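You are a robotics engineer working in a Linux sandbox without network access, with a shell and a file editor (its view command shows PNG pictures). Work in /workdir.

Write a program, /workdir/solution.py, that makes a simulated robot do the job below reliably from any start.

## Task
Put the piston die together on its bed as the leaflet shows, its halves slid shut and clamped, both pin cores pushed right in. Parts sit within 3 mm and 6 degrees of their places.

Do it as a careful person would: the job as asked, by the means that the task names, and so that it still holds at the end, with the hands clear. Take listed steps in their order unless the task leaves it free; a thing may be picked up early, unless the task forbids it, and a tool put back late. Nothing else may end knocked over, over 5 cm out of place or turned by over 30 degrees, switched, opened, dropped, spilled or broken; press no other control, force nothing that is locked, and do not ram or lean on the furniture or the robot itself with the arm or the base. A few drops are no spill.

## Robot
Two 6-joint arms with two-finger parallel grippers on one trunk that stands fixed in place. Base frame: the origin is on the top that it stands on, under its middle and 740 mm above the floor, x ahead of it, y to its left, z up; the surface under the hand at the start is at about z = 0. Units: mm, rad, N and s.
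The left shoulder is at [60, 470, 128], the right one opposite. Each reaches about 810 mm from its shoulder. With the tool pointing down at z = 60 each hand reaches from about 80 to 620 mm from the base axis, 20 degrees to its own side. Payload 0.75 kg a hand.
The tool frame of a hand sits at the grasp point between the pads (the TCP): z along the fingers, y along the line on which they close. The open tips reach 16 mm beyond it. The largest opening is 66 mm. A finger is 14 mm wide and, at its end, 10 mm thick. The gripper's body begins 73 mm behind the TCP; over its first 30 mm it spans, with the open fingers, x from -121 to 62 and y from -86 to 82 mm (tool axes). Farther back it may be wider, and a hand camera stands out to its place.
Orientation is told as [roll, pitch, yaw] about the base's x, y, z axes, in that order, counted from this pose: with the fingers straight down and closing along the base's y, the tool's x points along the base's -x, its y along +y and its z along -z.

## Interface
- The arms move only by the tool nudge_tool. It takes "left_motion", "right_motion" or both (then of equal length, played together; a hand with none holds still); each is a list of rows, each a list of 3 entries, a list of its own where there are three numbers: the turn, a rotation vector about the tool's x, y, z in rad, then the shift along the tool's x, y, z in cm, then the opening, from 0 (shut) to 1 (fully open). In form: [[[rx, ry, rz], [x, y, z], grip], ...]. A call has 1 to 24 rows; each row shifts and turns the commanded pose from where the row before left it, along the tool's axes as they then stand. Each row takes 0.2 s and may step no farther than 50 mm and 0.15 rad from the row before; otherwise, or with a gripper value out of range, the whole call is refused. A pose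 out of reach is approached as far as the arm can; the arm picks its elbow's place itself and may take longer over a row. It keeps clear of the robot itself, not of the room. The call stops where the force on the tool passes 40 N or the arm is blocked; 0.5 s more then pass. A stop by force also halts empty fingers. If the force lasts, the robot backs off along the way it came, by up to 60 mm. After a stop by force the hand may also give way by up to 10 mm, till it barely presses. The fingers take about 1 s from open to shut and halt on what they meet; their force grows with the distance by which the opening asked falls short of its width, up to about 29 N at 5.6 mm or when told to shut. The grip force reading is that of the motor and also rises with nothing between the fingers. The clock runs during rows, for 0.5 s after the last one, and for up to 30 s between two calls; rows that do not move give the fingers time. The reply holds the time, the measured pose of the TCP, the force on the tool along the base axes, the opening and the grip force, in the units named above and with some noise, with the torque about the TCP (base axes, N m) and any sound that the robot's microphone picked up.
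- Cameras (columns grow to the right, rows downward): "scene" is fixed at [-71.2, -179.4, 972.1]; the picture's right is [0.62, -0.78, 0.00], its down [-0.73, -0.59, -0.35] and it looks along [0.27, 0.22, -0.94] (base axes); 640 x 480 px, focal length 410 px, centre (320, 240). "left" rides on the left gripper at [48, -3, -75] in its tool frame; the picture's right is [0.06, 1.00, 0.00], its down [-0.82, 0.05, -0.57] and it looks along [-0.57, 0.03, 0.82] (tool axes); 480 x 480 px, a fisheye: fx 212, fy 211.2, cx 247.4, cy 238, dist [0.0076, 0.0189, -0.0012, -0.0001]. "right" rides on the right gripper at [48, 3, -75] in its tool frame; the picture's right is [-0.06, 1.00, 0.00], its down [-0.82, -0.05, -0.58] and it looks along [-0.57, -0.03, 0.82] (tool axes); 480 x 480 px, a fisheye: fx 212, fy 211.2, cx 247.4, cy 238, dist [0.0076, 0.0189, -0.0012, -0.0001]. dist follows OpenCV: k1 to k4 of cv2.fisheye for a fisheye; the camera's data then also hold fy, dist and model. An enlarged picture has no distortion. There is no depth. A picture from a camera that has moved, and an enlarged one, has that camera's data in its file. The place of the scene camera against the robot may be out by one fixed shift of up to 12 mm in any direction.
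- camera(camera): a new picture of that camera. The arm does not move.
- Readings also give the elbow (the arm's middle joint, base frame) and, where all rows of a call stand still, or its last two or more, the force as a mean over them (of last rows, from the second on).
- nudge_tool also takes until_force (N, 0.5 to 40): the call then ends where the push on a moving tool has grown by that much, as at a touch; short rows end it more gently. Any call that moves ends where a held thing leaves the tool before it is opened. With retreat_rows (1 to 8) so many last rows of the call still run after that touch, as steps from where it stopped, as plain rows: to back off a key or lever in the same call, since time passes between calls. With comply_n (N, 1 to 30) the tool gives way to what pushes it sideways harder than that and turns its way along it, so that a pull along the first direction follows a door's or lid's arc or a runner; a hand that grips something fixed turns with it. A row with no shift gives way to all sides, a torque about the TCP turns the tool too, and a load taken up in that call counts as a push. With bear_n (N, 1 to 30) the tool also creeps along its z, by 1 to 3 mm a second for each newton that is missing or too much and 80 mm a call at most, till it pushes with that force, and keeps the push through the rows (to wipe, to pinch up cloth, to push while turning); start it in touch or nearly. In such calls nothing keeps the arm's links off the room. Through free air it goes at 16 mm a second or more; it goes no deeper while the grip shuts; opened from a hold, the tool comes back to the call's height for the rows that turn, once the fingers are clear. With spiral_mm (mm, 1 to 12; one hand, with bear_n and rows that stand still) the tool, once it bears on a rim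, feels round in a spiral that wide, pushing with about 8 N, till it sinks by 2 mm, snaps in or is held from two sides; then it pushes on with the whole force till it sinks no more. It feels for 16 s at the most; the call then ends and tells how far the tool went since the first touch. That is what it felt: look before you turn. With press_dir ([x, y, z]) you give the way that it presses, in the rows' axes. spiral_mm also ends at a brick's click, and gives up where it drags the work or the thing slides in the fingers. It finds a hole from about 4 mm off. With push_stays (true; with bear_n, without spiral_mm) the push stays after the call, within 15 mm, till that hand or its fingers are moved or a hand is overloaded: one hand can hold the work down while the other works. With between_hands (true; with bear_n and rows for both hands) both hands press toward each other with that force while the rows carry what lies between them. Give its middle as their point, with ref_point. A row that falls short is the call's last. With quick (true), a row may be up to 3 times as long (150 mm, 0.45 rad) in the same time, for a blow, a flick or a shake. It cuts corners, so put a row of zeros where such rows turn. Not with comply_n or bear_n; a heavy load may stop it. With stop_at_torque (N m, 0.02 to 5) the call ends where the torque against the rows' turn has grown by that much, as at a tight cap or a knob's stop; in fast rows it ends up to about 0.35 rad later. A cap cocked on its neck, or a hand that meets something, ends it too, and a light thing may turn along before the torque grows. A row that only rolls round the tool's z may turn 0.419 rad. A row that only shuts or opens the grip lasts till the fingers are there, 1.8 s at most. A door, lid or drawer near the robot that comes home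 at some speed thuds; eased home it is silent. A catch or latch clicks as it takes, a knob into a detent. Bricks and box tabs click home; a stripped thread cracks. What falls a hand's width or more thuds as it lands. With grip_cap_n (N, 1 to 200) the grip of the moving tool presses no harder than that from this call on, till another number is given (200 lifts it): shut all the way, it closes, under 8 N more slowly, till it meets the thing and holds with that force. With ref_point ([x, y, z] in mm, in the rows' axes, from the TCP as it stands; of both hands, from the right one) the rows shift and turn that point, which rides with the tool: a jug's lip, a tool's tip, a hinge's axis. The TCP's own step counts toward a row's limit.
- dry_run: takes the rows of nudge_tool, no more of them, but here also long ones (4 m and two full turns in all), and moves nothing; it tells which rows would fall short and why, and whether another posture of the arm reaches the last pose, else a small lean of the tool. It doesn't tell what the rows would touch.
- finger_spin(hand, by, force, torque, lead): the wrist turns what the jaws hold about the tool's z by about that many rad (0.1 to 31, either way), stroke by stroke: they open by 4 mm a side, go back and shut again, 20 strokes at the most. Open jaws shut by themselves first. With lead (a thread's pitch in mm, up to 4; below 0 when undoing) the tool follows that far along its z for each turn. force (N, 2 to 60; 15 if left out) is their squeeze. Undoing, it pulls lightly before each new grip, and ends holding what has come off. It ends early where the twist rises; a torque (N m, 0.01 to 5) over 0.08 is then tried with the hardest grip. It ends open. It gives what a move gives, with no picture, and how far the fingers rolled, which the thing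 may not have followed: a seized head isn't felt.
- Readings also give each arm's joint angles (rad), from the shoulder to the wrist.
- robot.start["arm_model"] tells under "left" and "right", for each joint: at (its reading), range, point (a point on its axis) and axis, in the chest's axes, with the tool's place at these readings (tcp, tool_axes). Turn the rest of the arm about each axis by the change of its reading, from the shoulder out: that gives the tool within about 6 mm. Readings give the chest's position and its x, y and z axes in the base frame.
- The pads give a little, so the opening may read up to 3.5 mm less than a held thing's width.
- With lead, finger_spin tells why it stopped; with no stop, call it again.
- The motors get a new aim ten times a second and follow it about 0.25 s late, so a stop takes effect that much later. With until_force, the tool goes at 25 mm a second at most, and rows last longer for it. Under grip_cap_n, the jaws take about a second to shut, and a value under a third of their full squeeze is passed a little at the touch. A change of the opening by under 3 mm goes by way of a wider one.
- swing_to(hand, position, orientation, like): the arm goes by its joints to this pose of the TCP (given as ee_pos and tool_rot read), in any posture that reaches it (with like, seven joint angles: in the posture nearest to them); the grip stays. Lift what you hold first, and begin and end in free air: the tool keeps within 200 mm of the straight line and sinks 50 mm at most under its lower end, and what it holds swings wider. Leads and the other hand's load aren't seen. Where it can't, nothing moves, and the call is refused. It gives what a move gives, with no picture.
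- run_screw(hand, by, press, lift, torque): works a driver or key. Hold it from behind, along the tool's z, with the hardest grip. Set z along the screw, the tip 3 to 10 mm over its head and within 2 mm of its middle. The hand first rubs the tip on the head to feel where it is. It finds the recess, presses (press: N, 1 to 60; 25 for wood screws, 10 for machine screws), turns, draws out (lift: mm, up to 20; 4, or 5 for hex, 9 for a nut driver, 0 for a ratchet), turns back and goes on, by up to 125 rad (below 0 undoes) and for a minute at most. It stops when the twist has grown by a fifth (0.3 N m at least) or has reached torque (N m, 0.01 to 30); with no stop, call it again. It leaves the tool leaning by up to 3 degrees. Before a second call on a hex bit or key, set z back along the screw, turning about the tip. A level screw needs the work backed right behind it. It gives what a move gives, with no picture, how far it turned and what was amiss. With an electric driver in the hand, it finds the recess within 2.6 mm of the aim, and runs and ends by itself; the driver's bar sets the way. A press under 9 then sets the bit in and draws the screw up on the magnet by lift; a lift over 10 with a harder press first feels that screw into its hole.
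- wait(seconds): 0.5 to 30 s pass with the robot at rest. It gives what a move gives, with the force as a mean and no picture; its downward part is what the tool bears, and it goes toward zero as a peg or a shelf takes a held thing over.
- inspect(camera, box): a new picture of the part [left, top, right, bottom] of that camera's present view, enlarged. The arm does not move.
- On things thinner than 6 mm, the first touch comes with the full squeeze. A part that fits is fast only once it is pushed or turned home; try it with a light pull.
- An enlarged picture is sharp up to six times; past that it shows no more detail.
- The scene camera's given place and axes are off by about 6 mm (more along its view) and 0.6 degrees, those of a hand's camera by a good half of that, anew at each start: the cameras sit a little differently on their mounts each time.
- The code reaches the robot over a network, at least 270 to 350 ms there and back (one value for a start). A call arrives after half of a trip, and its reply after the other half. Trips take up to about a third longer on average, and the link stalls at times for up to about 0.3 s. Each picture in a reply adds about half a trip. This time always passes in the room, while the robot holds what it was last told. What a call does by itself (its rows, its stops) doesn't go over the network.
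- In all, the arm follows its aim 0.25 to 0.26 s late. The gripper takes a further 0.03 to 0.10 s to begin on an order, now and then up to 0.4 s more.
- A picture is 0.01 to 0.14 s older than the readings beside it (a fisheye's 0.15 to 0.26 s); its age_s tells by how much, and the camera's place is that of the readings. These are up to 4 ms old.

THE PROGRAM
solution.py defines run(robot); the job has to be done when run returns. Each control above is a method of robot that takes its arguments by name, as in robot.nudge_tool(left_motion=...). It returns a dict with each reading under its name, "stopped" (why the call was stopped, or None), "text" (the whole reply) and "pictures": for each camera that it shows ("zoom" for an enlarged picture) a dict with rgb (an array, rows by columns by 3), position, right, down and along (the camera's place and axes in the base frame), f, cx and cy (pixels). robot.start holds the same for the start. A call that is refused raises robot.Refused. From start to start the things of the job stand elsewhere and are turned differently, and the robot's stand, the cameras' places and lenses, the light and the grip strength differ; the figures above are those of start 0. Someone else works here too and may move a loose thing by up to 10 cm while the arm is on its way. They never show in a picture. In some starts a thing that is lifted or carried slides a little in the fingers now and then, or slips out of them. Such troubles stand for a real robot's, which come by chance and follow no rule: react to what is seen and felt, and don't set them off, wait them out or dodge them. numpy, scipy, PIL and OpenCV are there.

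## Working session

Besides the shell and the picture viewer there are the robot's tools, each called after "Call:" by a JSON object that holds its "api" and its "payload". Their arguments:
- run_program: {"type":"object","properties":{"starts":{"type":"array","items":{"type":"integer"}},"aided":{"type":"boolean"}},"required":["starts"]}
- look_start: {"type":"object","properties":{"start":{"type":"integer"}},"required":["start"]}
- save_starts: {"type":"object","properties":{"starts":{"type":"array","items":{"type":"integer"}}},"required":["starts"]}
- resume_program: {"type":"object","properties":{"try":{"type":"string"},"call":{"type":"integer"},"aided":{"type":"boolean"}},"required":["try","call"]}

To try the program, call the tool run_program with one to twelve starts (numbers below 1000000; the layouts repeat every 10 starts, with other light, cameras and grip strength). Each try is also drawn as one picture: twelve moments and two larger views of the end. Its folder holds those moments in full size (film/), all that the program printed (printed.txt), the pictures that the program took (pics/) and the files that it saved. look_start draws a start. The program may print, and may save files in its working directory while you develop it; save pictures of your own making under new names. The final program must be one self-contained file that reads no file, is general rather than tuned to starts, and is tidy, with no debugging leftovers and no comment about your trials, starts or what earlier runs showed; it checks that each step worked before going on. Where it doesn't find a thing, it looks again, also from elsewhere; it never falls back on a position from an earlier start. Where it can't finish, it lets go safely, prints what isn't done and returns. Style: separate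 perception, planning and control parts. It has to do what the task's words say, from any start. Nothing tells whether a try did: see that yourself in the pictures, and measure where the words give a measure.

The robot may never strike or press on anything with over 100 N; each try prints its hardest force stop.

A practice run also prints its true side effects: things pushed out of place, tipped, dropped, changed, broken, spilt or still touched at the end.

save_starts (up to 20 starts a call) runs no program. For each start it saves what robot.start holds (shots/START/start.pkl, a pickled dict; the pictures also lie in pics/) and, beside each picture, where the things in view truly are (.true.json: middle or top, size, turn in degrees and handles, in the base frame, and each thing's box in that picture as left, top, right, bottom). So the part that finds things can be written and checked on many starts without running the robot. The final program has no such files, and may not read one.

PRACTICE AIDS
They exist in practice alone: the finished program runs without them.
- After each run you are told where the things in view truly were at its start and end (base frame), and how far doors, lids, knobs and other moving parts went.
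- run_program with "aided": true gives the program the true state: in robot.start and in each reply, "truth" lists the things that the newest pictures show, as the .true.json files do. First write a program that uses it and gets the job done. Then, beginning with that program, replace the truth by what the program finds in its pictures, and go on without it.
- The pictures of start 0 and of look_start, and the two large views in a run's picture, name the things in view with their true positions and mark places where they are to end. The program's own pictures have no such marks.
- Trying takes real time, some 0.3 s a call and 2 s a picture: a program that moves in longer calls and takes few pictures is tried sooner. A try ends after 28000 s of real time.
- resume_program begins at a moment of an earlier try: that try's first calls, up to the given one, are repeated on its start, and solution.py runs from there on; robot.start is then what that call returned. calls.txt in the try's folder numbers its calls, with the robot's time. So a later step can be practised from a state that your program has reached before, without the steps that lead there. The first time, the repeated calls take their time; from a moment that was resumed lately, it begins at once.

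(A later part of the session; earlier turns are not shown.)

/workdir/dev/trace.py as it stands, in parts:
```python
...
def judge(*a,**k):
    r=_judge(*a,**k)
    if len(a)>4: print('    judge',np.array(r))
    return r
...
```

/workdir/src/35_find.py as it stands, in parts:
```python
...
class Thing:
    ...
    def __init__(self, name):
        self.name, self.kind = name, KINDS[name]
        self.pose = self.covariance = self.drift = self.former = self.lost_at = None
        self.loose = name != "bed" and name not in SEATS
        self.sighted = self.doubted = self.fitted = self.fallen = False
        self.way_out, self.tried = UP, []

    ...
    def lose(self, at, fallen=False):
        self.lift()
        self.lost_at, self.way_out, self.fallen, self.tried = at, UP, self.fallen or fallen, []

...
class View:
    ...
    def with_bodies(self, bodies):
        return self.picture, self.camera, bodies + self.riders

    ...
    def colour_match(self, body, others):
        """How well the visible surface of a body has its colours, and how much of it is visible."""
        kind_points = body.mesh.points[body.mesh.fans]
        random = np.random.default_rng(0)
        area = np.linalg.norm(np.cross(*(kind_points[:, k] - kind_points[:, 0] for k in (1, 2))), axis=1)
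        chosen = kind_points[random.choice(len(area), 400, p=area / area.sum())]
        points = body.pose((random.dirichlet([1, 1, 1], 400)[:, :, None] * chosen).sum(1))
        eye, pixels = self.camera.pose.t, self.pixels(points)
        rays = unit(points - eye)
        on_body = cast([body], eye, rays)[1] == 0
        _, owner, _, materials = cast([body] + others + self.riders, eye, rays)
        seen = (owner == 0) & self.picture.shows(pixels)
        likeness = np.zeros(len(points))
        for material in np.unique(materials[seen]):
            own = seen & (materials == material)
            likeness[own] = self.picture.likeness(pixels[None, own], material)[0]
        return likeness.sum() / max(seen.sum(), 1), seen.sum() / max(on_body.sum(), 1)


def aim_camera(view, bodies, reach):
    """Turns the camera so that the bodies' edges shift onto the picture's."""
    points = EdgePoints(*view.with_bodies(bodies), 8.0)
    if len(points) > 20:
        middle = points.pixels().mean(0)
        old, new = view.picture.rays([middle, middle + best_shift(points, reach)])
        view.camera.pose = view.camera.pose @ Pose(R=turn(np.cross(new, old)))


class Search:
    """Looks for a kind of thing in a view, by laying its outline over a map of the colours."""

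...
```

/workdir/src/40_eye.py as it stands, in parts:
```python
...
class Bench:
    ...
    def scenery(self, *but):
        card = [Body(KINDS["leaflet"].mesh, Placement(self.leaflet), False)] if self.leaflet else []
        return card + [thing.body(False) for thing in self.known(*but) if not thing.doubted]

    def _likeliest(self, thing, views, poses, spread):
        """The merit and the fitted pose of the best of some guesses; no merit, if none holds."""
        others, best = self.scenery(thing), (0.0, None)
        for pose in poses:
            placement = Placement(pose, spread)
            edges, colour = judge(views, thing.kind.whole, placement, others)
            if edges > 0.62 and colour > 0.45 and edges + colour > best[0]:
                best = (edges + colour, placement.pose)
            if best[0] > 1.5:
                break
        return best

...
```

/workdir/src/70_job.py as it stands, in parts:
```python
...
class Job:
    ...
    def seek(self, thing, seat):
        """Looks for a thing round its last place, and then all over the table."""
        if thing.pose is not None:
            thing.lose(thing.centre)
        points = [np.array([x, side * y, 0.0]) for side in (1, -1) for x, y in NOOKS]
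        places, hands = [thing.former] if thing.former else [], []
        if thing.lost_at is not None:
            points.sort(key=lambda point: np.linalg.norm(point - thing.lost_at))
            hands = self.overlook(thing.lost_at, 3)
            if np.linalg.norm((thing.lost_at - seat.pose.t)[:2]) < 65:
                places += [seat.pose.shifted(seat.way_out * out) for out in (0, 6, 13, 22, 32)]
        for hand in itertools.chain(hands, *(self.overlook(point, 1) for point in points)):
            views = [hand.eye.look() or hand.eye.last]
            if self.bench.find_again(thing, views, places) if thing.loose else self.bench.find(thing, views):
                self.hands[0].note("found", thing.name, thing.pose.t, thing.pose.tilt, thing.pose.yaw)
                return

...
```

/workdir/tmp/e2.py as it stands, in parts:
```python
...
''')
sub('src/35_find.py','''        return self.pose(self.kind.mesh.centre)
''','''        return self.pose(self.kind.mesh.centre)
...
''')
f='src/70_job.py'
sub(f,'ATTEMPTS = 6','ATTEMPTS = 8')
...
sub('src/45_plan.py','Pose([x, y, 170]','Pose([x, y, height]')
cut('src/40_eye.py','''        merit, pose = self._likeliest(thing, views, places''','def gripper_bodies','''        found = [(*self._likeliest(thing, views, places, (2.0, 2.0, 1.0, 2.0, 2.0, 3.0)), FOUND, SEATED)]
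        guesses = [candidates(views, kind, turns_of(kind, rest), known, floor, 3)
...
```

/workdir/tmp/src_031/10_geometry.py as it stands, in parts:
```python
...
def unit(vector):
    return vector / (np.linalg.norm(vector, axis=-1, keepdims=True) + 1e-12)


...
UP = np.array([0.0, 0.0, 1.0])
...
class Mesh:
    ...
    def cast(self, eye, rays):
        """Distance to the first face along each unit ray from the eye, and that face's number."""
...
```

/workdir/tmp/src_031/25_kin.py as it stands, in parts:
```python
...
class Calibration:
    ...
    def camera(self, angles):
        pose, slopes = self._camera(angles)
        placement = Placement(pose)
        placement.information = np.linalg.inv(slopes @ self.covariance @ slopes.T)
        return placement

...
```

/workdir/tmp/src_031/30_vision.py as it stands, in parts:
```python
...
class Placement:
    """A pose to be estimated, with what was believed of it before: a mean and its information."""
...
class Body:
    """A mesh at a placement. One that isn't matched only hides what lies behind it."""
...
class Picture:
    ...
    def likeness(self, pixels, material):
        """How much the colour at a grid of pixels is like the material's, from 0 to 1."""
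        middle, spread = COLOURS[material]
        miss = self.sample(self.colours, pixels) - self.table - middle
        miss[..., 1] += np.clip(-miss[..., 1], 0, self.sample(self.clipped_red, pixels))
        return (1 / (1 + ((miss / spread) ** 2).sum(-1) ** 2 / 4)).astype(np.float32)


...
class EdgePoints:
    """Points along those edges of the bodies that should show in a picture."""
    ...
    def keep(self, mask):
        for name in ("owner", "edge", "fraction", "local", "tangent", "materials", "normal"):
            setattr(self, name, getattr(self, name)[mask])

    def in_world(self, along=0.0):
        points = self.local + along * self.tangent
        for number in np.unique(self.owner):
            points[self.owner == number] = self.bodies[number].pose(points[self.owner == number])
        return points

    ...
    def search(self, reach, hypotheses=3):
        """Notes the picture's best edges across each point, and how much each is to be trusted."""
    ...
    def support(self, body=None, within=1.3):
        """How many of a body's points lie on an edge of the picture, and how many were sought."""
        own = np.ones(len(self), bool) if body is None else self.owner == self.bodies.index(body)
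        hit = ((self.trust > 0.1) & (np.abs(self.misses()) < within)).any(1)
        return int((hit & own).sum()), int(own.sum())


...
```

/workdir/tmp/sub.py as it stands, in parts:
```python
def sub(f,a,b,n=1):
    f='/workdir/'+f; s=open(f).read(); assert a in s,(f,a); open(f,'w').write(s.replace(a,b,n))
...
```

```bash
cd /workdir && cat src/20_models.py src/30_vision.py
```

```text
# =============================================================================================
# Models: the shapes of the die's parts, of their racks and of the gripper (mm)
# =============================================================================================

TABLE, DARK, STEEL, BRASS, IRON, CREAM, RUST, RED, BLUE, PINK, CLAY, WHITE, BLACK = range(13)

BED_TOP, DISC_TOP, HALF_HEIGHT = 21.7, 26.7, 47.8
LYING = about_x(-90)


def bolts(xs, ys, low, high):
    return [face for x in xs for y in ys
            for face in turned([(5.0, low), (5.0, high)], STEEL, count=12, x=x, y=y)]


def sockets(apart, top, bottom):
    sizes = (13.05, 5.15), (9.9, 4.35, 0, apart), (9.9, 4.35, 0, -apart)
    return [[(oblong(*size), top), (oblong(*size), bottom)] for size in sizes]


def bed_faces():
    """The origin lies on the table under the die's axis; the halves slide along y."""
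    return (prism(rectangle(-115, 90, -98.05, 98.05), 0, 10, DARK)
            + prism(rectangle(-90, 64.05, -98.05, 98.05), 10, BED_TOP, DARK)
            + prism(rectangle(-77.45, -69.65, -96.1, 96.1), BED_TOP, 29.85, BRASS)
            + prism(rectangle(44, 51.55, -96.1, 96.1), BED_TOP, 29.85, BRASS)
            + prism(circle(23.5, count=28), BED_TOP, DISC_TOP, STEEL,
                    sockets(12.75, DISC_TOP, BED_TOP + 0.5))
            + bolts((-104.1, 79.3), (-87.3, 87.3), 10, 11))


def rack_faces(plate, bolt, block=None, holes=()):
    faces = prism(oblong(*plate), 0, 2.2, DARK) + bolts((-bolt[0], bolt[0]), (-bolt[1], bolt[1]), 2.2, 3.9)
    return faces + (prism(oblong(*block[:2]), 2.2, block[2], DARK, holes) if block else [])


def band(radius, y0, y1, count=4):
    """The outline of a disc's slice between two chords."""
    a0, a1 = np.degrees(np.arcsin([y0 / radius, y1 / radius]))
    return np.r_[arc(radius, a0, a1, count), arc(radius, 180 - a1, 180 - a0, count)]


def tenon(half_x, half_y, y=0.0):
    shaft = oblong(half_x, half_y, 0, y)
    return solid([(oblong(half_x - 1.6, half_y - 1.6, 0, y), -15), (shaft, -12.3), (shaft, 0)], STEEL)


def side_core_faces():
    """The origin lies on the die's axis, level with the shoulder above the tenon."""
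    body, top = band(19, 6.25, 17.3, 5), band(16.6, 6.25, 15.5, 5)
    return solid([(body, 0), (body, 27.6), (top, 31.3)], CREAM) + tenon(9.4, 3.9, 12.75)


def wedge_faces():
    body, top = band(19.1, -5.9, 5.9, 3), band(16.75, -5.9, 5.9, 3)
    return solid([(body, 0), (body, 27.8), (top, 31.2)], RUST) + tenon(12.6, 4.7)


def half_faces():
    """The left half. The origin lies at its foot on the die's axis, with y out of the joint."""
    def outline(bore, sprue):
        return np.r_[[[40, 0], [40, 36.05], [-12, 36.05], [-30.15, 16.9], [-66.2, 16.9], [-66.2, 0]],
                     arc(sprue, 180, 0, 9, -50), arc(bore, 180, 0, 13)]

    dowel_hole = [(circle(5.35, 29, 26, 14), z) for z in (HALF_HEIGHT, 39.0)]
    faces = prism(outline(24.1, 4.9), 0, 38.2, IRON) + solid(
        [(outline(26.65, 12.4), 38.2), (outline(26.65, 12.4), HALF_HEIGHT - 0.8),
         (outline(26.7, 13.7), HALF_HEIGHT)], IRON, [dowel_hole])
    for x0, x1 in ((-88.2, -66.2), (40, 62.2)):
        tab, top = rectangle(x0, x1, 0, 8), rectangle(x0, x1, 0, 6)
        faces += solid([(tab, 26.2), (tab, 44), (top, 45.95)], IRON)
    boss = turned([(11.4, 36.1), (11.4, 44)], IRON, [(8, 44), (8, 37)], 20)
    return faces + moved(boss, Pose([0, 0, 20.3], LYING))


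def clamp_faces():
    faces = prism(oblong(7.95, 14.9), 18.8, 32.9, RED)
    foot, leg = rectangle(-7.95, 7.95, 10.6, 14.9), rectangle(-7.95, 7.95, 8.4, 14.9)
    for yaw in (0, 180):
        faces += moved(solid([(foot, 0), (leg, 3.8), (leg, 18.8)], RED), placed(yaw=yaw))
    return faces


def pin_faces():
    """The origin lies where the shank leaves the head, with z toward the head."""
    return (turned([(4.6, -25.8), (5.7, -24.7), (5.7, 0)], STEEL, count=20)
            + turned([(10.8, 0.3), (10.8, 17), (10, 17.8)], BRASS))


def crown_faces():
    outline = np.r_[arc(31.05, 92, 268, 15), arc(10.3, -92, 0, 6, 29, -26), arc(10.3, 0, 92, 6, 29, 26)]
    holes = [[(circle(6.0, 29, y, 14), z) for z in (9.6, 0)] for y in (-26, 26)]
    return prism(outline, 0, 9.6, BLUE, holes) + turned(
        [(18.9, 9.6), (18.9, 23.7)], BLUE,
        [(14.4, 23.7), (13.7, 22.4), (13.7, 9.8), (8.4, 9.8), (8.4, 9.65)], 28)


def finger_faces(heel=-1.0, length=16.0):
    """In the tool's axes, with y counted from half of the opening."""
    root = np.array([[-24.8, 6.63], [20.3, 6.63], [19.9, 31.8], [-19.9, 31.8]])
    return solid([(root, length - 61), (rectangle(heel, 9.0, -0.3, 0.6), length)], BLACK)


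def leaflet_faces():
    """The origin lies at the middle of the card's foot; it leans away along x."""
    return moved(prism(rectangle(0, 2, -210, 210), 0, 304, CREAM), Pose(R=about_y(28)))


FINGER = Mesh(finger_faces())
KNUCKLE = Mesh(prism(rectangle(-28, 27, 7, 50), -85, -42, BLACK))
PALM = Mesh(prism(rectangle(-121, 8, -86, 86), -103, -71, BLACK))
FINGERTIPS = np.array([3.5, 0.0, 17.7])
PAD = FINGERTIPS - [0.0, 0.0, 2.5]
FULL_GAP = 66.0

SHAPES = {
    "leaflet": leaflet_faces(),
    "bed": bed_faces(),
    "core rack": rack_faces((32.1, 75.25), (24.1, 67.3), (17.85, 75.25, 19.5), sockets(52.1, 19.5, 11)),
    "pin rack": rack_faces((26.3, 32.4), (19.1, 25.1)),
    "dowel rack": rack_faces((52.4, 18.4), (44.2, 10.15), (37.1, 13.2, 13.4)),
    "side core": side_core_faces(),
    "wedge core": wedge_faces(),
    "left half": half_faces(),
    "right half": moved(half_faces(), MIRROR),
    "clamp": clamp_faces(),
    "pin core": pin_faces(),
    "dowel": turned([(3.8, 0), (4.95, 1.2), (4.95, 28.3), (3.9, 29.6)], STEEL, count=20),
    "ring insert": turned([(25.9, 0), (25.9, 9.9)], BLACK, [(21.3, 9.9), (21.3, 0)], 32),
    "foam filter": turned([(11.8, 0), (11.8, 16.7)], PINK),
    "crown die": crown_faces(),
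    "pouring cup": turned([(16.1, 0), (16.1, 18), (20.7, 32), (21.2, 39.8)], CLAY,
                          [(17.95, 39.8), (12, 2)], 28),
    "feeder sleeve": turned([(13.05, 0), (13.05, 35.4)], WHITE, [(8, 35.4), (8, 0)], 28),
}

# What each rack holds, and where.
SEATS = {
    "core rack": [("side core", placed(0, 39.35, 19.7)), ("side core", placed(0, -39.35, 19.7, 180)),
                  ("wedge core", placed(0, 0, 19.7))],
    "pin rack": [("pin core", Pose([0, 4, 14.8], LYING))],
    "dowel rack": [("dowel", placed(-24, 0, 3.8)), ("dowel", placed(24, 0, 3.8))],
}

# Each material's lightness, redness and yellowness against the table's, and how much they vary.
COLOURS = {
    TABLE: ((-0.08, 0.0, 0.0), (0.3, 0.05, 0.07)),
    DARK: ((-0.6, -0.10, -0.32), (0.5, 0.05, 0.07)),
    STEEL: ((0.05, -0.11, -0.28), (0.5, 0.06, 0.08)),
    BRASS: ((-0.1, 0.05, 0.32), (0.6, 0.12, 0.18)),
    IRON: ((-0.6, -0.05, -0.20), (0.6, 0.05, 0.08)),
    CREAM: ((0.15, -0.07, -0.18), (0.45, 0.08, 0.06)),
    RUST: ((-0.4, 0.34, 0.03), (0.5, 0.09, 0.09)),
    RED: ((-0.45, 0.67, -0.15), (0.6, 0.22, 0.14)),
    BLUE: ((-0.6, -0.18, -0.45), (0.7, 0.06, 0.07)),
    PINK: ((0.0, 0.19, -0.22), (0.5, 0.07, 0.08)),
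    CLAY: ((-0.65, 0.22, 0.15), (0.7, 0.10, 0.11)),
    WHITE: ((0.15, -0.09, -0.22), (0.4, 0.06, 0.07)),
    BLACK: ((-0.8, -0.06, -0.22), (0.35, 0.05, 0.10)),
}

# How many times a thing repeats itself in a turn about its z (0: it is round).
REPEATS = {"wedge core": 2, "clamp": 2, "dowel rack": 2, "core rack": 2, "pin core": 0, "dowel": 0,
           "ring insert": 0, "foam filter": 0, "pouring cup": 0, "feeder sleeve": 0}

# The other ways up in which a part may lie, the parts that can't stand, and those with like ends.
ON_ITS_SIDE, ON_ITS_HEAD = about_y(90), about_x(180)
TOPPLED = {"side core": [LYING, LYING.T], "wedge core": [LYING], "clamp": [ON_ITS_SIDE, LYING, ON_ITS_HEAD],
           "pin core": [ON_ITS_SIDE, ON_ITS_HEAD], "dowel": [ON_ITS_SIDE], "foam filter": [ON_ITS_SIDE],
           "pouring cup": [about_y(81.8), ON_ITS_HEAD], "feeder sleeve": [ON_ITS_SIDE]}
UNSTEADY = ("side core", "wedge core", "pin core")
REVERSIBLE = ("dowel", "foam filter", "feeder sleeve")


class Kind:
    """A sort of thing: its mesh, and points all over it as it looks when it is sought."""

    def __init__(self, name):
        self.name, self.mesh, self.repeats = name, Mesh(SHAPES[name]), REPEATS.get(name, 1)
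        self.spacing = max(1.6, self.mesh.radius / 38)
        self.points, self.materials = self.mesh.surface(self.spacing)
        held = [face for part, seat in SEATS.get(name, []) for face in moved(SHAPES[part], seat)]
        self.whole = Mesh(SHAPES[name] + held) if held else self.mesh
        self.looks = self.whole.surface(self.spacing) if held else (self.points, self.materials)
        self.rests = [np.eye(3)] * (name not in UNSTEADY) + TOPPLED.get(name, [])

    def resting(self, R, spot):
        """The pose of the thing, turned by R, with its middle over a spot of some floor."""
        return Pose(spot - np.r_[(R @ self.whole.centre)[:2], (self.whole.points @ R[2]).min()], R)


KINDS = {name: Kind(name) for name in SHAPES}
# =============================================================================================
# Perception: fitting models to the edges in pictures
# =============================================================================================

class Placement:
    """A pose to be estimated, with what was believed of it before: a mean and its information."""

    def __init__(self, pose, spread=None, axes=None):
        self.pose = self.prior = pose
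        self.information = None if spread is None else information_of(spread, axes)
        self.covariance = None


def information_of(spread, axes=None):
    """Information of spreads along and about three axes (mm, degrees)."""
    spread = np.r_[spread[:3], np.radians(spread[3:])]
    frame = np.kron(np.eye(2), np.eye(3) if axes is None else axes)
    return frame @ np.diag(spread ** -2.0) @ frame.T


class Body:
    """A mesh at a placement. One that isn't matched only hides what lies behind it."""

    def __init__(self, mesh, placement, matched=True, offset=None):
        self.mesh, self.placement, self.matched = mesh, placement, matched
        self.offset = offset or Pose()

    @property
    def pose(self):
        return self.placement.pose @ self.offset


class Picture:
    """One camera picture with its lens. Points are given in the camera's own axes."""

    def __init__(self, data, table=None, wide=True):
        self.rgb = data["rgb"]
        self.size = np.array(self.rgb.shape[1::-1])
        self.focal = np.array([data["f"], data.get("fy", data["f"])], float)
        self.centre = np.array([data["cx"], data["cy"]], float) - 0.5
        self.distortion = data["dist"] if data.get("model") == "fisheye" else None
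        self.logs = np.log(cv2.GaussianBlur(self.rgb.astype(np.float32), (0, 0), 0.7) + 12.0)
        red, green, blue = self.logs.transpose(2, 0, 1)
        self.colours = np.dstack([self.logs.mean(2), red - green, green - blue])
        self.clipped_red = np.float32(0.1) * (red > math.log(258))
        self.table = self._table_colour(table) if wide else table

    def _table_colour(self, before):
        """The table's colour in this camera: at first, that of the brighter half of what lies ahead."""
        if before is None:
            ahead = self.colours[40:200, 110:370].reshape(-1, 3)
            before = np.median(ahead[ahead[:, 0] >= np.median(ahead[:, 0])], 0)
        wooden = (np.abs(self.colours - before) < [0.7, 0.12, 0.13]).all(2)
        return np.median(self.colours[wooden], 0) if wooden.sum() > 2000 else before

    def without_dark(self):
        """A copy in which all that is much darker than the table looks alike."""
        flat = copy.copy(self)
        flat.logs = np.dstack([np.clip(self.colours[..., 0] - self.table[0], -0.6, -0.25) * 3] * 3)
        return flat

    def _bent(self, angle):
        return angle * (1 + sum(k * angle ** (2 * i + 2) for i, k in enumerate(self.distortion)))

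    def project(self, points):
        if self.distortion is None:
            return self.centre + self.focal * points[..., :2] / np.maximum(points[..., 2:], 1e-3)
        radius = np.linalg.norm(points[..., :2], axis=-1, keepdims=True) + 1e-9
        angle = np.arctan2(radius, points[..., 2:])
        return self.centre + self.focal * self._bent(angle) * points[..., :2] / radius

    def rays(self, pixels):
        flat = (np.asarray(pixels, float) - self.centre) / self.focal
        if self.distortion is None:
            return unit(np.c_[flat, np.ones(len(flat))])
        radius = np.linalg.norm(flat, axis=1, keepdims=True) + 1e-9
        angles = np.linspace(0, 1.8, 400)
        angle = np.interp(radius, self._bent(angles), angles)
        return np.c_[np.sin(angle) * flat / radius, np.cos(angle)]

    def shows(self, pixels, margin=3):
        inside = ((pixels > margin) & (pixels < self.size - 1 - margin)).all(-1)
        if self.distortion is not None:
            inside &= np.linalg.norm(pixels - self.centre, axis=-1) < 240 - margin
        return inside

    def sample(self, image, pixels):
        grid = pixels.astype(np.float32)
        return cv2.remap(image, grid[..., 0], grid[..., 1], cv2.INTER_LINEAR,
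                         borderMode=cv2.BORDER_REPLICATE)

    def likeness(self, pixels, material):
        """How much the colour at a grid of pixels is like the material's, from 0 to 1."""
        middle, spread = COLOURS[material]
        miss = self.sample(self.colours, pixels) - self.table - middle
        miss[..., 1] += np.clip(-miss[..., 1], 0, self.sample(self.clipped_red, pixels))
        return (1 / (1 + ((miss / spread) ** 2).sum(-1) ** 2 / 4)).astype(np.float32)


def cast(bodies, eye, rays):
    """What each ray meets first: its distance, the body's number, the normal and the material."""
    depth, owner = np.full(len(rays), 1e5), np.full(len(rays), -1)
    normal, material = np.zeros((len(rays), 3)), np.zeros(len(rays), int)
    for number, body in enumerate(bodies):
        pose = body.pose
        distance, face = body.mesh.cast(pose.inverse(eye), rays @ pose.R)
        closer = distance < depth
        depth[closer], owner[closer] = distance[closer], number
        normal[closer] = body.mesh.normals[face[closer]] @ pose.R.T
        material[closer] = body.mesh.materials[face[closer]]
    return depth, owner, normal, material


class EdgePoints:
    """Points along those edges of the bodies that should show in a picture."""

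    def __init__(self, picture, camera, bodies, spacing=6.0):
        self.picture, self.camera, self.bodies = picture, camera, bodies
        found = [self._candidates(number, body, spacing)
                 for number, body in enumerate(bodies) if body.matched]
        self.owner, self.edge, self.fraction, self.local, self.tangent = (
            np.concatenate(column) for column in zip(*found))
        self.materials = np.zeros((len(self.owner), 2), int)
        self.normal = np.zeros((len(self.owner), 2))
        seen = self.in_camera()
        self.keep(picture.shows(picture.project(seen)) & (seen[:, 2] > 5))
        self._keep_visible()

    def __len__(self):
        return len(self.owner)

    def _candidates(self, number, body, spacing):
        mesh, to_camera = body.mesh, self.camera.pose.inverse @ body.pose
        eye = to_camera.inverse.t
        facing = (mesh.normals @ eye > mesh.offsets)[mesh.edge_faces]
        edges = np.flatnonzero((facing[:, 0] != facing[:, 1]) | (mesh.sharp & facing.all(1)))
        start, end = (mesh.points[mesh.edges[edges, k]] for k in range(2))
        pixels = np.linalg.norm(unit(end - eye) - unit(start - eye), axis=1) * self.picture.focal[0]
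        counts = np.diff(np.r_[0, np.floor(np.cumsum(pixels / spacing) + 0.5)]).astype(int)
        which = np.repeat(np.arange(len(edges)), counts)
        rank = np.arange(len(which)) - np.repeat(np.cumsum(counts) - counts, counts)
        fraction = (rank + 0.5) / counts[which]
        span = (end - start)[which]
        return (np.full(len(which), number), edges[which], fraction,
                start[which] + fraction[:, None] * span, unit(span))

    def keep(self, mask):
        for name in ("owner", "edge", "fraction", "local", "tangent", "materials", "normal"):
            setattr(self, name, getattr(self, name)[mask])

    def in_world(self, along=0.0):
        points = self.local + along * self.tangent
        for number in np.unique(self.owner):
            points[self.owner == number] = self.bodies[number].pose(points[self.owner == number])
        return points

    def in_camera(self, along=0.0):
        return self.camera.pose.inverse(self.in_world(along))

    def pixels(self):
        return self.picture.project(self.in_camera())

    def _keep_visible(self):
        """Looks just beside each point on both sides, and keeps it where the two differ."""
        pose, count = self.camera.pose, len(self)
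        seen = self.in_camera()
        pixels, distance = self.picture.project(seen), np.linalg.norm(seen, axis=1)
        along = unit(self.picture.project(self.in_camera(0.05)) - pixels)
        self.normal = along[:, ::-1] * [1, -1]
        beside = np.concatenate([pixels - 0.7 * self.normal, pixels + 0.7 * self.normal])
        rays = self.picture.rays(beside) @ pose.R.T
        rays, depth, owner, normal, material = (value.reshape(2, count, *value.shape[1:])
                                                for value in (rays, *cast(self.bodies, pose.t, rays)))
        slack = 0.4 + 2.0 * distance / self.picture.focal[0]
        off_face = np.abs(((pose(seen) - pose.t - rays * depth[..., None]) * normal).sum(2))
        own = owner == self.owner
        unhidden = ((depth > distance - slack) | (off_face < np.where(own, 0.8, 0.05))).all(0) & own.any(0)
        differs = ((material[0] != material[1]) | ((normal[0] * normal[1]).sum(1) < 0.87)
                   | (np.abs(depth[0] - depth[1]) > 2 * slack + 1.5))
        self.materials = material.T
        self.keep(unhidden & differs)

    def profiles(self, reach):
        """At each pixel up to `reach` across each point: the strength of the picture's edges,
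        whether one runs the right way there, and the brightness."""
        pixels, steps = self.pixels(), np.arange(-reach - 2, reach + 3)
        line = pixels[:, None] + steps[None, :, None] * self.normal[:, None]
        along = self.normal[:, None, ::-1] * [1, -1]
        rows = [self.picture.sample(self.picture.logs, line + k * along) for k in (-1.5, 0, 1.5)]
        colour = sum(rows) / 3
        change = colour[:, 2:] - colour[:, :-2]
        light = change.mean(2)
        strength = np.sqrt(light ** 2 + 3.0 * ((change - light[..., None]) ** 2).sum(2))
        lengthwise = np.abs(rows[2] - rows[0]).mean(2)[:, 1:-1]
        aligned = (strength > 0.9 * lengthwise) & self.picture.shows(line[:, 1:-1], 1)
        return strength, aligned, np.exp(colour).mean(2)

    def search(self, reach, hypotheses=3):
        """Notes the picture's best edges across each point, and how much each is to be trusted."""
        strength, aligned, brightness = self.profiles(reach)
        middle = strength[:, 1:-1]
        peak = (middle > strength[:, :-2]) & (middle >= strength[:, 2:]) & aligned[:, 1:-1]
        trust = np.where(peak, np.clip((middle - 0.025) / (middle + 0.08), 0, 1), 0)
        steepness = np.log((strength + 1e-4) * (brightness[:, 2:] + brightness[:, :-2]))
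        before, middle, after = steepness[:, :-2], steepness[:, 1:-1], steepness[:, 2:]
        place = np.arange(-reach, reach + 1) + np.clip(
            0.5 * (before - after) / np.minimum(before - 2 * middle + after, -0.1), -1.3, 1.3)
        rank = trust * np.exp(-0.5 * (np.arange(-reach, reach + 1) / reach) ** 2)
        best = np.argsort(-rank, axis=1)[:, :hypotheses]
        self.trust = np.take_along_axis(trust, best, 1)
        self.found = (np.where(self.trust > 0, np.take_along_axis(place, best, 1), 0)
                      + (self.pixels() * self.normal).sum(1)[:, None])

    def misses(self):
        return self.found - (self.pixels() * self.normal).sum(1)[:, None]

    def pull(self, blur):
        """Each point's weight and its way to the edges that it may belong to, in pixels."""
        miss = self.misses()
        share = self.trust * np.exp(-0.5 * (miss / blur) ** 2)
        total = share.sum(1)
        return total / (total + 0.15), (share * miss).sum(1) / (total + 1e-9)

    def slopes(self):
        """For each free placement, how its six steps move each point across its edge."""
        seen, world, pose = self.in_camera(), self.in_world(), self.camera.pose
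        here = self.picture.project(seen)
        slope = np.stack([((self.picture.project(seen + 0.01 * axis) - here) * self.normal).sum(1)
                          for axis in np.eye(3)], 1) * 100 @ pose.R.T
        result = {}
        if self.camera.information is not None:
            result[self.camera] = -np.c_[slope, np.cross(world - pose.t, slope)]
        for number in np.unique(self.owner):
            placement = self.bodies[number].placement
            if placement.information is not None:
                own = (self.owner == number)[:, None]
                rows = own * np.c_[slope, np.cross(world - placement.pose.t, slope)]
                result[placement] = result.get(placement, 0) + rows
        return result

    def support(self, body=None, within=1.3):
        """How many of a body's points lie on an edge of the picture, and how many were sought."""
        own = np.ones(len(self), bool) if body is None else self.owner == self.bodies.index(body)
        hit = ((self.trust > 0.1) & (np.abs(self.misses()) < within)).any(1)
        return int((hit & own).sum()), int(own.sum())


def adjust(point_sets, blurs):
    """Moves all free placements till the points lie on the edges found, ever more narrowly."""
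    for blur in blurs:
        terms = [(points.slopes(), *points.pull(blur)) for points in point_sets if len(points)]
        free = list({placement: None for slopes, _, _ in terms for placement in slopes})
        if not free:
            return
        slots = {placement: slice(6 * i, 6 * i + 6) for i, placement in enumerate(free)}
        matrix, vector = np.zeros((6 * len(free),) * 2), np.zeros(6 * len(free))
        for slopes, weight, way in terms:
            rows = np.zeros((len(way), len(vector)))
            for placement, block in slopes.items():
                rows[:, slots[placement]] = block
            weight = weight / (1.5 * max(blur, 1.0)) ** 2
            matrix += rows.T @ (rows * weight[:, None])
            vector += rows.T @ (weight * way)
        for placement, slot in slots.items():
            matrix[slot, slot] += placement.information
            vector[slot] += placement.information @ placement.prior.minus(placement.pose)
        covariance = np.linalg.inv(matrix)
        step = covariance @ vector
        for placement, slot in slots.items():
            placement.pose = placement.pose.stepped(step[slot])
            placement.covariance = covariance[slot, slot]


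def fit(views, reaches=(10, 4), spacing=6.0):
    """Fits the free placements to views (picture, camera, bodies); gives their edge points."""
    for reach in reaches:
        point_sets = [EdgePoints(picture, camera, bodies, spacing)
                      for picture, camera, bodies in views]
        for points in point_sets:
            if len(points):
                points.search(int(reach))
            else:
                points.trust = points.found = np.zeros((0, 1))
        adjust(point_sets, np.geomspace(reach / 2, max(0.8, reach / 8), 6))
    return point_sets


def best_shift(points, reach):
    """The shift in the picture, up to `reach` pixels, that lays the most points on edges."""
    strength, aligned, _ = points.profiles(int(reach * 1.5))
    score = (strength / (strength + 0.15) * aligned).astype(np.float32)
    score = cv2.GaussianBlur(cv2.dilate(score, np.ones((1, 3))), (7, 1), 1.5)
    score -= cv2.blur(score, (21, 1))
    steps = np.arange(-reach, reach + 1, max(1, reach // 20))
    shifts = np.stack(np.meshgrid(steps, steps), -1).reshape(-1, 2)
    column = np.rint(points.normal @ shifts.T).astype(int) + score.shape[1] // 2
    return shifts[np.argmax(np.take_along_axis(score, column, 1).sum(0))]
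```

```bash
cd /workdir && cat dev/smoke.py; wc -l dev/fake.py; cat tmp/stats.py tmp/done.py; df -h /workdir | tail -1; du -sh runs
```

```text
"""smoke.py START FIRST LAST [python code]: runs seats FIRST..LAST-1 on the fake; earlier parts are teleported."""
import sys,os,time
exec(compile(open('/workdir/solution.py').read(),'solution.py','exec')); exec(open('/workdir/dev/truth.py').read()); exec(open('/workdir/dev/fake.py').read())
os.makedirs('/tmp/fake'+sys.argv[1],exist_ok=True); os.chdir('/tmp/fake'+sys.argv[1]); t0=time.time(); F=Fake(int(sys.argv[1])); first,last=int(sys.argv[2]),int(sys.argv[3])
_w0=0; DROPS=(); _L=robot=Log(F); robot.base=0; job=Job(robot); job.survey(); BED=F.things[0][1]; ATTEMPTS=4
def true_seat(seat): return BED@{'bed_frame':Pose(),'die_frame':placed(0,0,BED_TOP),'crown_frame':placed(0,0,BED_TOP+48)}[seat.frame.__name__]@seat.local
for seat in job.seats[:first]:
    t=[t for t in job.named(seat.name) if not t.fitted][0]; th=min([x for x in F.things if x[0]==seat.name],key=lambda x:np.linalg.norm(x[1].t-t.pose.t))
    th[1]=true_seat(seat); t.put(seat.pose,SEATED,SEATED); t.fitted=True
def hook(s,h,what,th=None):
    if what=='release':
        for seat in job.seats:
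            P=true_seat(seat); d=th[1].t-P.t
            if seat.name==th[0] and np.linalg.norm(d)<13 and (th[0]!='side core' or abs((P.inverse@th[1]).yaw)<90):
                rep=KINDS[th[0]].repeats; th[1]=P@placed(yaw=round((P.inverse@th[1]).yaw/180)*180 if rep==2 else 0); print('FAKE seated from',d); return
        th[1]=th[1].shifted([0,0,max(0,-th[1](KINDS[th[0]].points)[:,2].min())]); print('FAKE released at',th[1].t,th[1].tilt)
F.hook=hook
if len(sys.argv)>4: exec(sys.argv[4])
for n,seat in list(enumerate(job.seats))[first:last]:
    print('==',n,seat.label,_calls(),f'cpu={time.process_time():.0f}'); print(job.complete(seat))
print('sim',F.t,'real',time.time()-t0)
56 dev/fake.py
import sys,re,glob,collections
rows=collections.defaultdict(list)
for pat in sys.argv[1:]:
  for d in sorted(glob.glob(f'/workdir/runs/{pat}*')):
    try: L=open(d+'/trace.txt').read().split('\n')
    except: continue
    seat=None; cur=None
    for l in L:
        m=re.match(r'== (\d+) (.*) at call',l)
        if m: seat=(int(m[1]),m[2]); cur=dict(run=d.split('start')[-1],g=0,f=0,s=0,p=0,t=0,h=''); rows[seat].append(cur); continue
        if cur is None: continue
        if '] grasp ' in l: cur['g']+=1; cur['h']+=l.split()[2][0]
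        if '] fed ' in l: cur['f']+=1
        if ' slip ' in l: cur['s']+=1
        if '] pressed' in l: cur['p']+=1
        if l.startswith(seat[1]+':'): cur['t']+=1
for seat in sorted(rows):
    print(f'{seat[0]:2d} {seat[1][:15]:15s}',' '.join(f"{c['run']}{c['h']}:"+(''.join(f'{k}{c[k]}' for k in 'fspt' if c[k]) or '.') for c in rows[seat]))
import sys,re,glob,collections,numpy as np
np.set_printoptions(precision=1,suppress=True,linewidth=220,floatmode='fixed')
rows=collections.defaultdict(list)
for pat in sys.argv[1:]:
  for d in sorted(glob.glob(f'/workdir/runs/{pat}*')):
    seat=None
    for l in open(d+'/trace.txt').read().split('\n'):
        m=re.match(r'== (\d+) (.*) at call',l)
        if m: seat=(int(m[1]),m[2]); cur={}; rows[seat].append(cur); continue
        m=re.search(r'\] (done|feed|line) ([-\d.]*) ?\[([^\]]*)\] ?([-\d.]*)',l)
        if m and seat: cur[m[1]]=np.array(m[3].split(),float); cur[m[1]+'x']=float(m[2] or m[4] or 0)
for seat in sorted(rows):
    r=[c for c in rows[seat] if 'done' in c and 'feed' in c]
    f=lambda k:np.array([c[k] for c in r])
    print(f'{seat[0]:2d} {seat[1][:15]:15s} line',f('line').mean(0),'feed',f('feed').mean(0),f('feed').std(0),f'left {f("feedx").mean():.1f}','done',f('done').mean(0),f('done').std(0),np.abs(f('done')).max(0),f'turn {f("donex").max():.1f}')
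/dev/vda        252G  4.0G   78G   5% /
2.0G	runs
```

```bash
cd /workdir && cat tmp/sub.py && cat dev/fake.py | cut -c1-260
```

```text
def sub(f,a,b,n=1):
    f='/workdir/'+f; s=open(f).read(); assert a in s,(f,a); open(f,'w').write(s.replace(a,b,n))
def cut(f,a,b,new):
    f='/workdir/'+f; s=open(f).read(); i=s.index(a); j=s.index(b,i) if b else len(s); open(f,'w').write(s[:i]+new+s[j:])
"""A kinematic stand-in for the robot, drawn with my own meshes; for smoke tests only."""
import pickle,copy
class Fake:
    class Refused(Exception): pass
    def __init__(s,start,seed=0,err=1.0):
        S=pickle.load(open(f'/workdir/shots/{start}/start.pkl','rb')); s.S=S; s.rng=np.random.default_rng(seed); s.t=0; s.tag=''; s.calls=0
        s.things=[[n,p] for n,p in true_poses(start)]+[['leaflet',placed(*LEAF[start%10][:2],0,LEAF[start%10][2])]]
        s.L={h:Linkage(S,h) for h in ('left','right')}; s.off={h:s.rng.normal(size=6)*[.01,.01,.01,.02,.02,.02]*err for h in s.L}
        s.q={h:s.L[h].inverse(read_tool(S,h),np.array(S[h+'_joint angles'])[s.L[h].moving]) for h in s.L}; s.cmd={h:read_tool(S,h) for h in s.L}
        s.mount={h:read_tool(S,h).inverse@read_camera(S['pictures'][h]) for h in s.L}; s.gap={h:66. for h in s.L}; s.held={h:None for h in s.L}; s.W=np.array([2.3,14,8,3.5,4.5,2.7])/1000
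        s.start={**S,**s.read(),'pictures':{h:s.camera(camera=h)['pictures'][h] for h in s.L}}; s.hook=None
    def true(s,h): return s.L[h].forward(s.q[h]+s.off[h])[0]
    def read(s,text=''):
        r={'stopped':None,'text':text,'t':s.t,'pictures':{}}
        for h in s.L:
            T=s.L[h].forward(s.q[h])[0]; r[h+'_ee_pos']=T.t.tolist(); r[h+'_tool_rot']=Rotation.from_matrix(T.R@POINTING_DOWN.T).as_euler('xyz').tolist()
            r[h+'_joint angles']=np.insert(s.q[h],2,0).tolist(); r[h+'_finger_gap']=s.gap[h]; r[h+'_contact_force']=[0,0,0]; r[h+'_grasp_force']=0
        return r
    def swing_to(s,**k): return s.read()
    def dry_run(s,**k): return {'text':'every row is in reach','stopped':None}
    def wait(s,seconds): return s.read()
    def nudge_tool(s,left_motion=None,right_motion=None,**k):
        s.calls+=1; text=''
        for h,rows in (('left',left_motion),('right',right_motion)):
            if not rows: continue
            assert 1<=len(rows)<=24
            for rv,sh,g in rows:
                assert np.linalg.norm(rv)<=.15 and np.linalg.norm(sh)<=5 and 0<=g<=1
                s.cmd[h]=s.cmd[h]@Pose(np.array(sh)*10,turn(rv)); aim=s.L[h].inverse(s.cmd[h],s.q[h]); lim=np.clip(aim,*s.L[h].range.T)
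                if np.linalg.norm(s.L[h].forward(lim)[0].minus(s.cmd[h])*[1,1,1,100,100,100])>3: text='out of reach'; print('FAKE: out of reach',h,s.cmd[h].t,aim); s.cmd[h]=s.L[h].forward(s.q[h])[0]; break
                old=s.q[h]; s.q[h]=np.clip(old,aim-s.W,aim+s.W); T=s.true(h); s.t+=.2
                if s.held[h]:
                    s.held[h][0][1]=T@s.held[h][1]
                    if s.hook: s.hook(s,h,'carry')
                    if s.held[h] and g*66>s.gap[h]+.3: th=s.held[h][0]; s.held[h]=None; s.hook and s.hook(s,h,'release',th)
                if not s.held[h]:
                    was=s.gap[h]; s.gap[h]=g*66
                    for th in s.things if g*66<was-1 else []:
                        if th[0] in SEATS or th[0] in('bed','leaflet'): continue
                        p=(T.inverse@th[1])(KINDS[th[0]].points); p=p[(p[:,2]<16)&(p[:,0]>-1.5)&(p[:,0]<10)&(abs(p[:,1])<was/2+.5)]
                        if len(p)>3 and np.ptp(p[:,1])>g*66:
                            s.gap[h]=np.ptp(p[:,1]); s.held[h]=(th,(T.inverse@th[1]).shifted([0,-(p[:,1].max()+p[:,1].min())/2,0])); break
                if s.hook: s.hook(s,h,'row')
        s.t+=.85; return s.read(text)
    def render(s,h,d):
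        T=s.true(h); cam=T@s.mount[h]; pc=Picture({**d,'rgb':np.zeros((480,480,3),np.uint8)}); u=np.stack(np.meshgrid(np.arange(480),np.arange(480)),-1).reshape(-1,2); rays=pc.rays(u)@cam.R.T
        depth,own,nrm,mat=cast([Body(KINDS[n].mesh,Placement(p)) for n,p in s.things]+gripper_bodies(Placement(T),Pose(),s.gap[h]),cam.t,rays)
        C=np.array([COLOURS[m][0] for m in range(13)])[mat]+[5.1,.17,.34]; C[own>=0,0]+=.35*(nrm[own>=0]@[.3,.4,.87])-.2; C[own>=len(s.things),0]=3.6
        g=C[:,0]-(C[:,1]-C[:,2])/3; im=(np.exp(np.c_[g+C[:,1],g,g-C[:,2]])-12).reshape(480,480,3); im[~pc.shows(u,0).reshape(480,480)]=0
        im=cv2.GaussianBlur(im,(0,0),.7)+s.rng.normal(size=im.shape)*1.5; c=s.L[h].forward(s.q[h])[0]@s.mount[h]; s.t+=.5
        return {**d,'rgb':np.clip(im,0,255).astype(np.uint8),'position':c.t,'right':c.R[:,0],'down':c.R[:,1],'along':c.R[:,2]}
    def camera(s,camera): return {'pictures':{camera:s.render(camera,s.S['pictures'][camera])},'stopped':None,'text':''}
    def inspect(s,camera,box):
        pc=Picture(s.S['pictures'][camera]); r=pc.rays([box[:2],box[2:]]); r=r[:,:2]/r[:,2:]; f=480/np.ptp(r,axis=0).max()
        return {'pictures':{'zoom':s.render(camera,dict(f=f,cx=240-f*r[:,0].mean(),cy=240-f*r[:,1].mean()))},'stopped':None,'text':''}
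LEAF=[(415,97,7),(456,8,0),(441,58,-6),(421,156,-2),(375,111,-6),(415,-137,1),(367,153,-14),(450,-110,0),(433,43,3),(411,102,-7)]
```

```bash
cd /workdir/tmp && cat > e1.py <<'E'
from sub import *
sub('src/35_find.py','''        return likeness.sum() / max(seen.sum(), 1), seen.sum() / max(on_body.sum(), 1)
''','''        return likeness.sum() / max(seen.sum(), 1), seen.sum() / max(on_body.sum(), 1)

    def sees_through(self, body, others):
        """Whether the edges of other bodies that a body would hide show all the same."""
        points = EdgePoints(*self.with_bodies([Body(other.mesh, other.placement) for other in others]), 3.0)
        eye = self.camera.pose.t
        ways = points.in_world() - eye
        points.keep(cast([body], eye, unit(ways))[0] < np.linalg.norm(ways, axis=1))
        if len(points) < 12:
            return False
        points.search(3)
        hit, sought = points.support()
        return hit > 0.62 * sought
''')
sub('src/40_eye.py','''            if edges > 0.62 and colour > 0.45 and edges + colour > best[0]:
                best = (edges + colour, placement.pose)
''','''            merit = edges + colour - 0.15 * sum(np.linalg.norm(placement.pose(mesh.centre) - spot) < 10
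                                                for spot in thing.disproved)
            if edges > 0.62 and colour > 0.45 and merit > best[0] and not (
                    thing.fallen and views[0].sees_through(Body(mesh, placement), others)):
                best = (merit, placement.pose)
''')
sub('src/40_eye.py','''        others, best = self.scenery(thing), (0.0, None)
        for pose in poses:
            placement = Placement(pose, spread)
            edges, colour = judge(views, thing.kind.whole, placement, others)
''','''        others, mesh, best = self.scenery(thing), thing.kind.whole, (0.0, None)
        for pose in poses:
            placement = Placement(pose, spread)
            edges, colour = judge(views, mesh, placement, others)
''')
sub('src/35_find.py','self.way_out, self.tried = UP, []','self.way_out, self.tried, self.disproved = UP, [], []')
sub('src/70_job.py','''        if thing.pose is not None:
            thing.lose(thing.centre)
''','''        if thing.pose is not None:
            thing.disproved += [thing.centre] * thing.fallen
            thing.lose(thing.centre)
''')
E
python e1.py && cd .. && ./build.sh dev/log.py dev/trace.py && OMP_NUM_THREADS=1 timeout 550 python -u dev/smoke.py 1 0 2 "$(cat tmp/fd.py)" 2>&1 | grep -v '^    judge\| line \| feed \| held ' | cut -c1-200 | tail -50
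```

```text
== 0 right side core 16 cpu=38
== 0 right side core at call 16 t=35 wall=1797885944 cpu=38
  [17] grasp left 2.95 0.32 0.00 right side core
  [23] at grasp [ 0.07 -0.08 -0.01]
FAKE dropped side core [344.14 205.23  17.3 ] -161.36725551599983
right side core: the side core slipped out of the fingers
  [58] found side core [348.98 196.63  17.3 ] 90.00 -163.32
  [59] grasp left 43.99 41.00 49.00 right side core
  [64] at grasp [ 0.03  0.02 -0.04]
FAKE seated from [-0.18  0.83 -4.62]
  [77] done [-0.01 -0.04 -0.03] 0.06
True
== 1 left side core 77 cpu=113
== 1 left side core at call 77 t=150 wall=1797886018 cpu=113
  [78] grasp left 6.36 0.06 0.00 left side core
  [83] at grasp [ 0.13 -0.12 -0.01]
FAKE dropped side core [333.7  196.66  17.3 ] 56.92200792703252
left side core: the side core slipped out of the fingers
  [112] found side core [212.74  -6.17  37.36] 89.15 -150.48
  [113] grasp right 24.10 48.17 41.00 left side core
left side core: the side core isn't where it was
  [136] found side core [326.42 186.77  -9.66] 96.98 168.55
left side core: no grasp reaches the side core
left side core: no grasp reaches the side core
True
sim 265.1499999999952 real 208.40753269195557
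```

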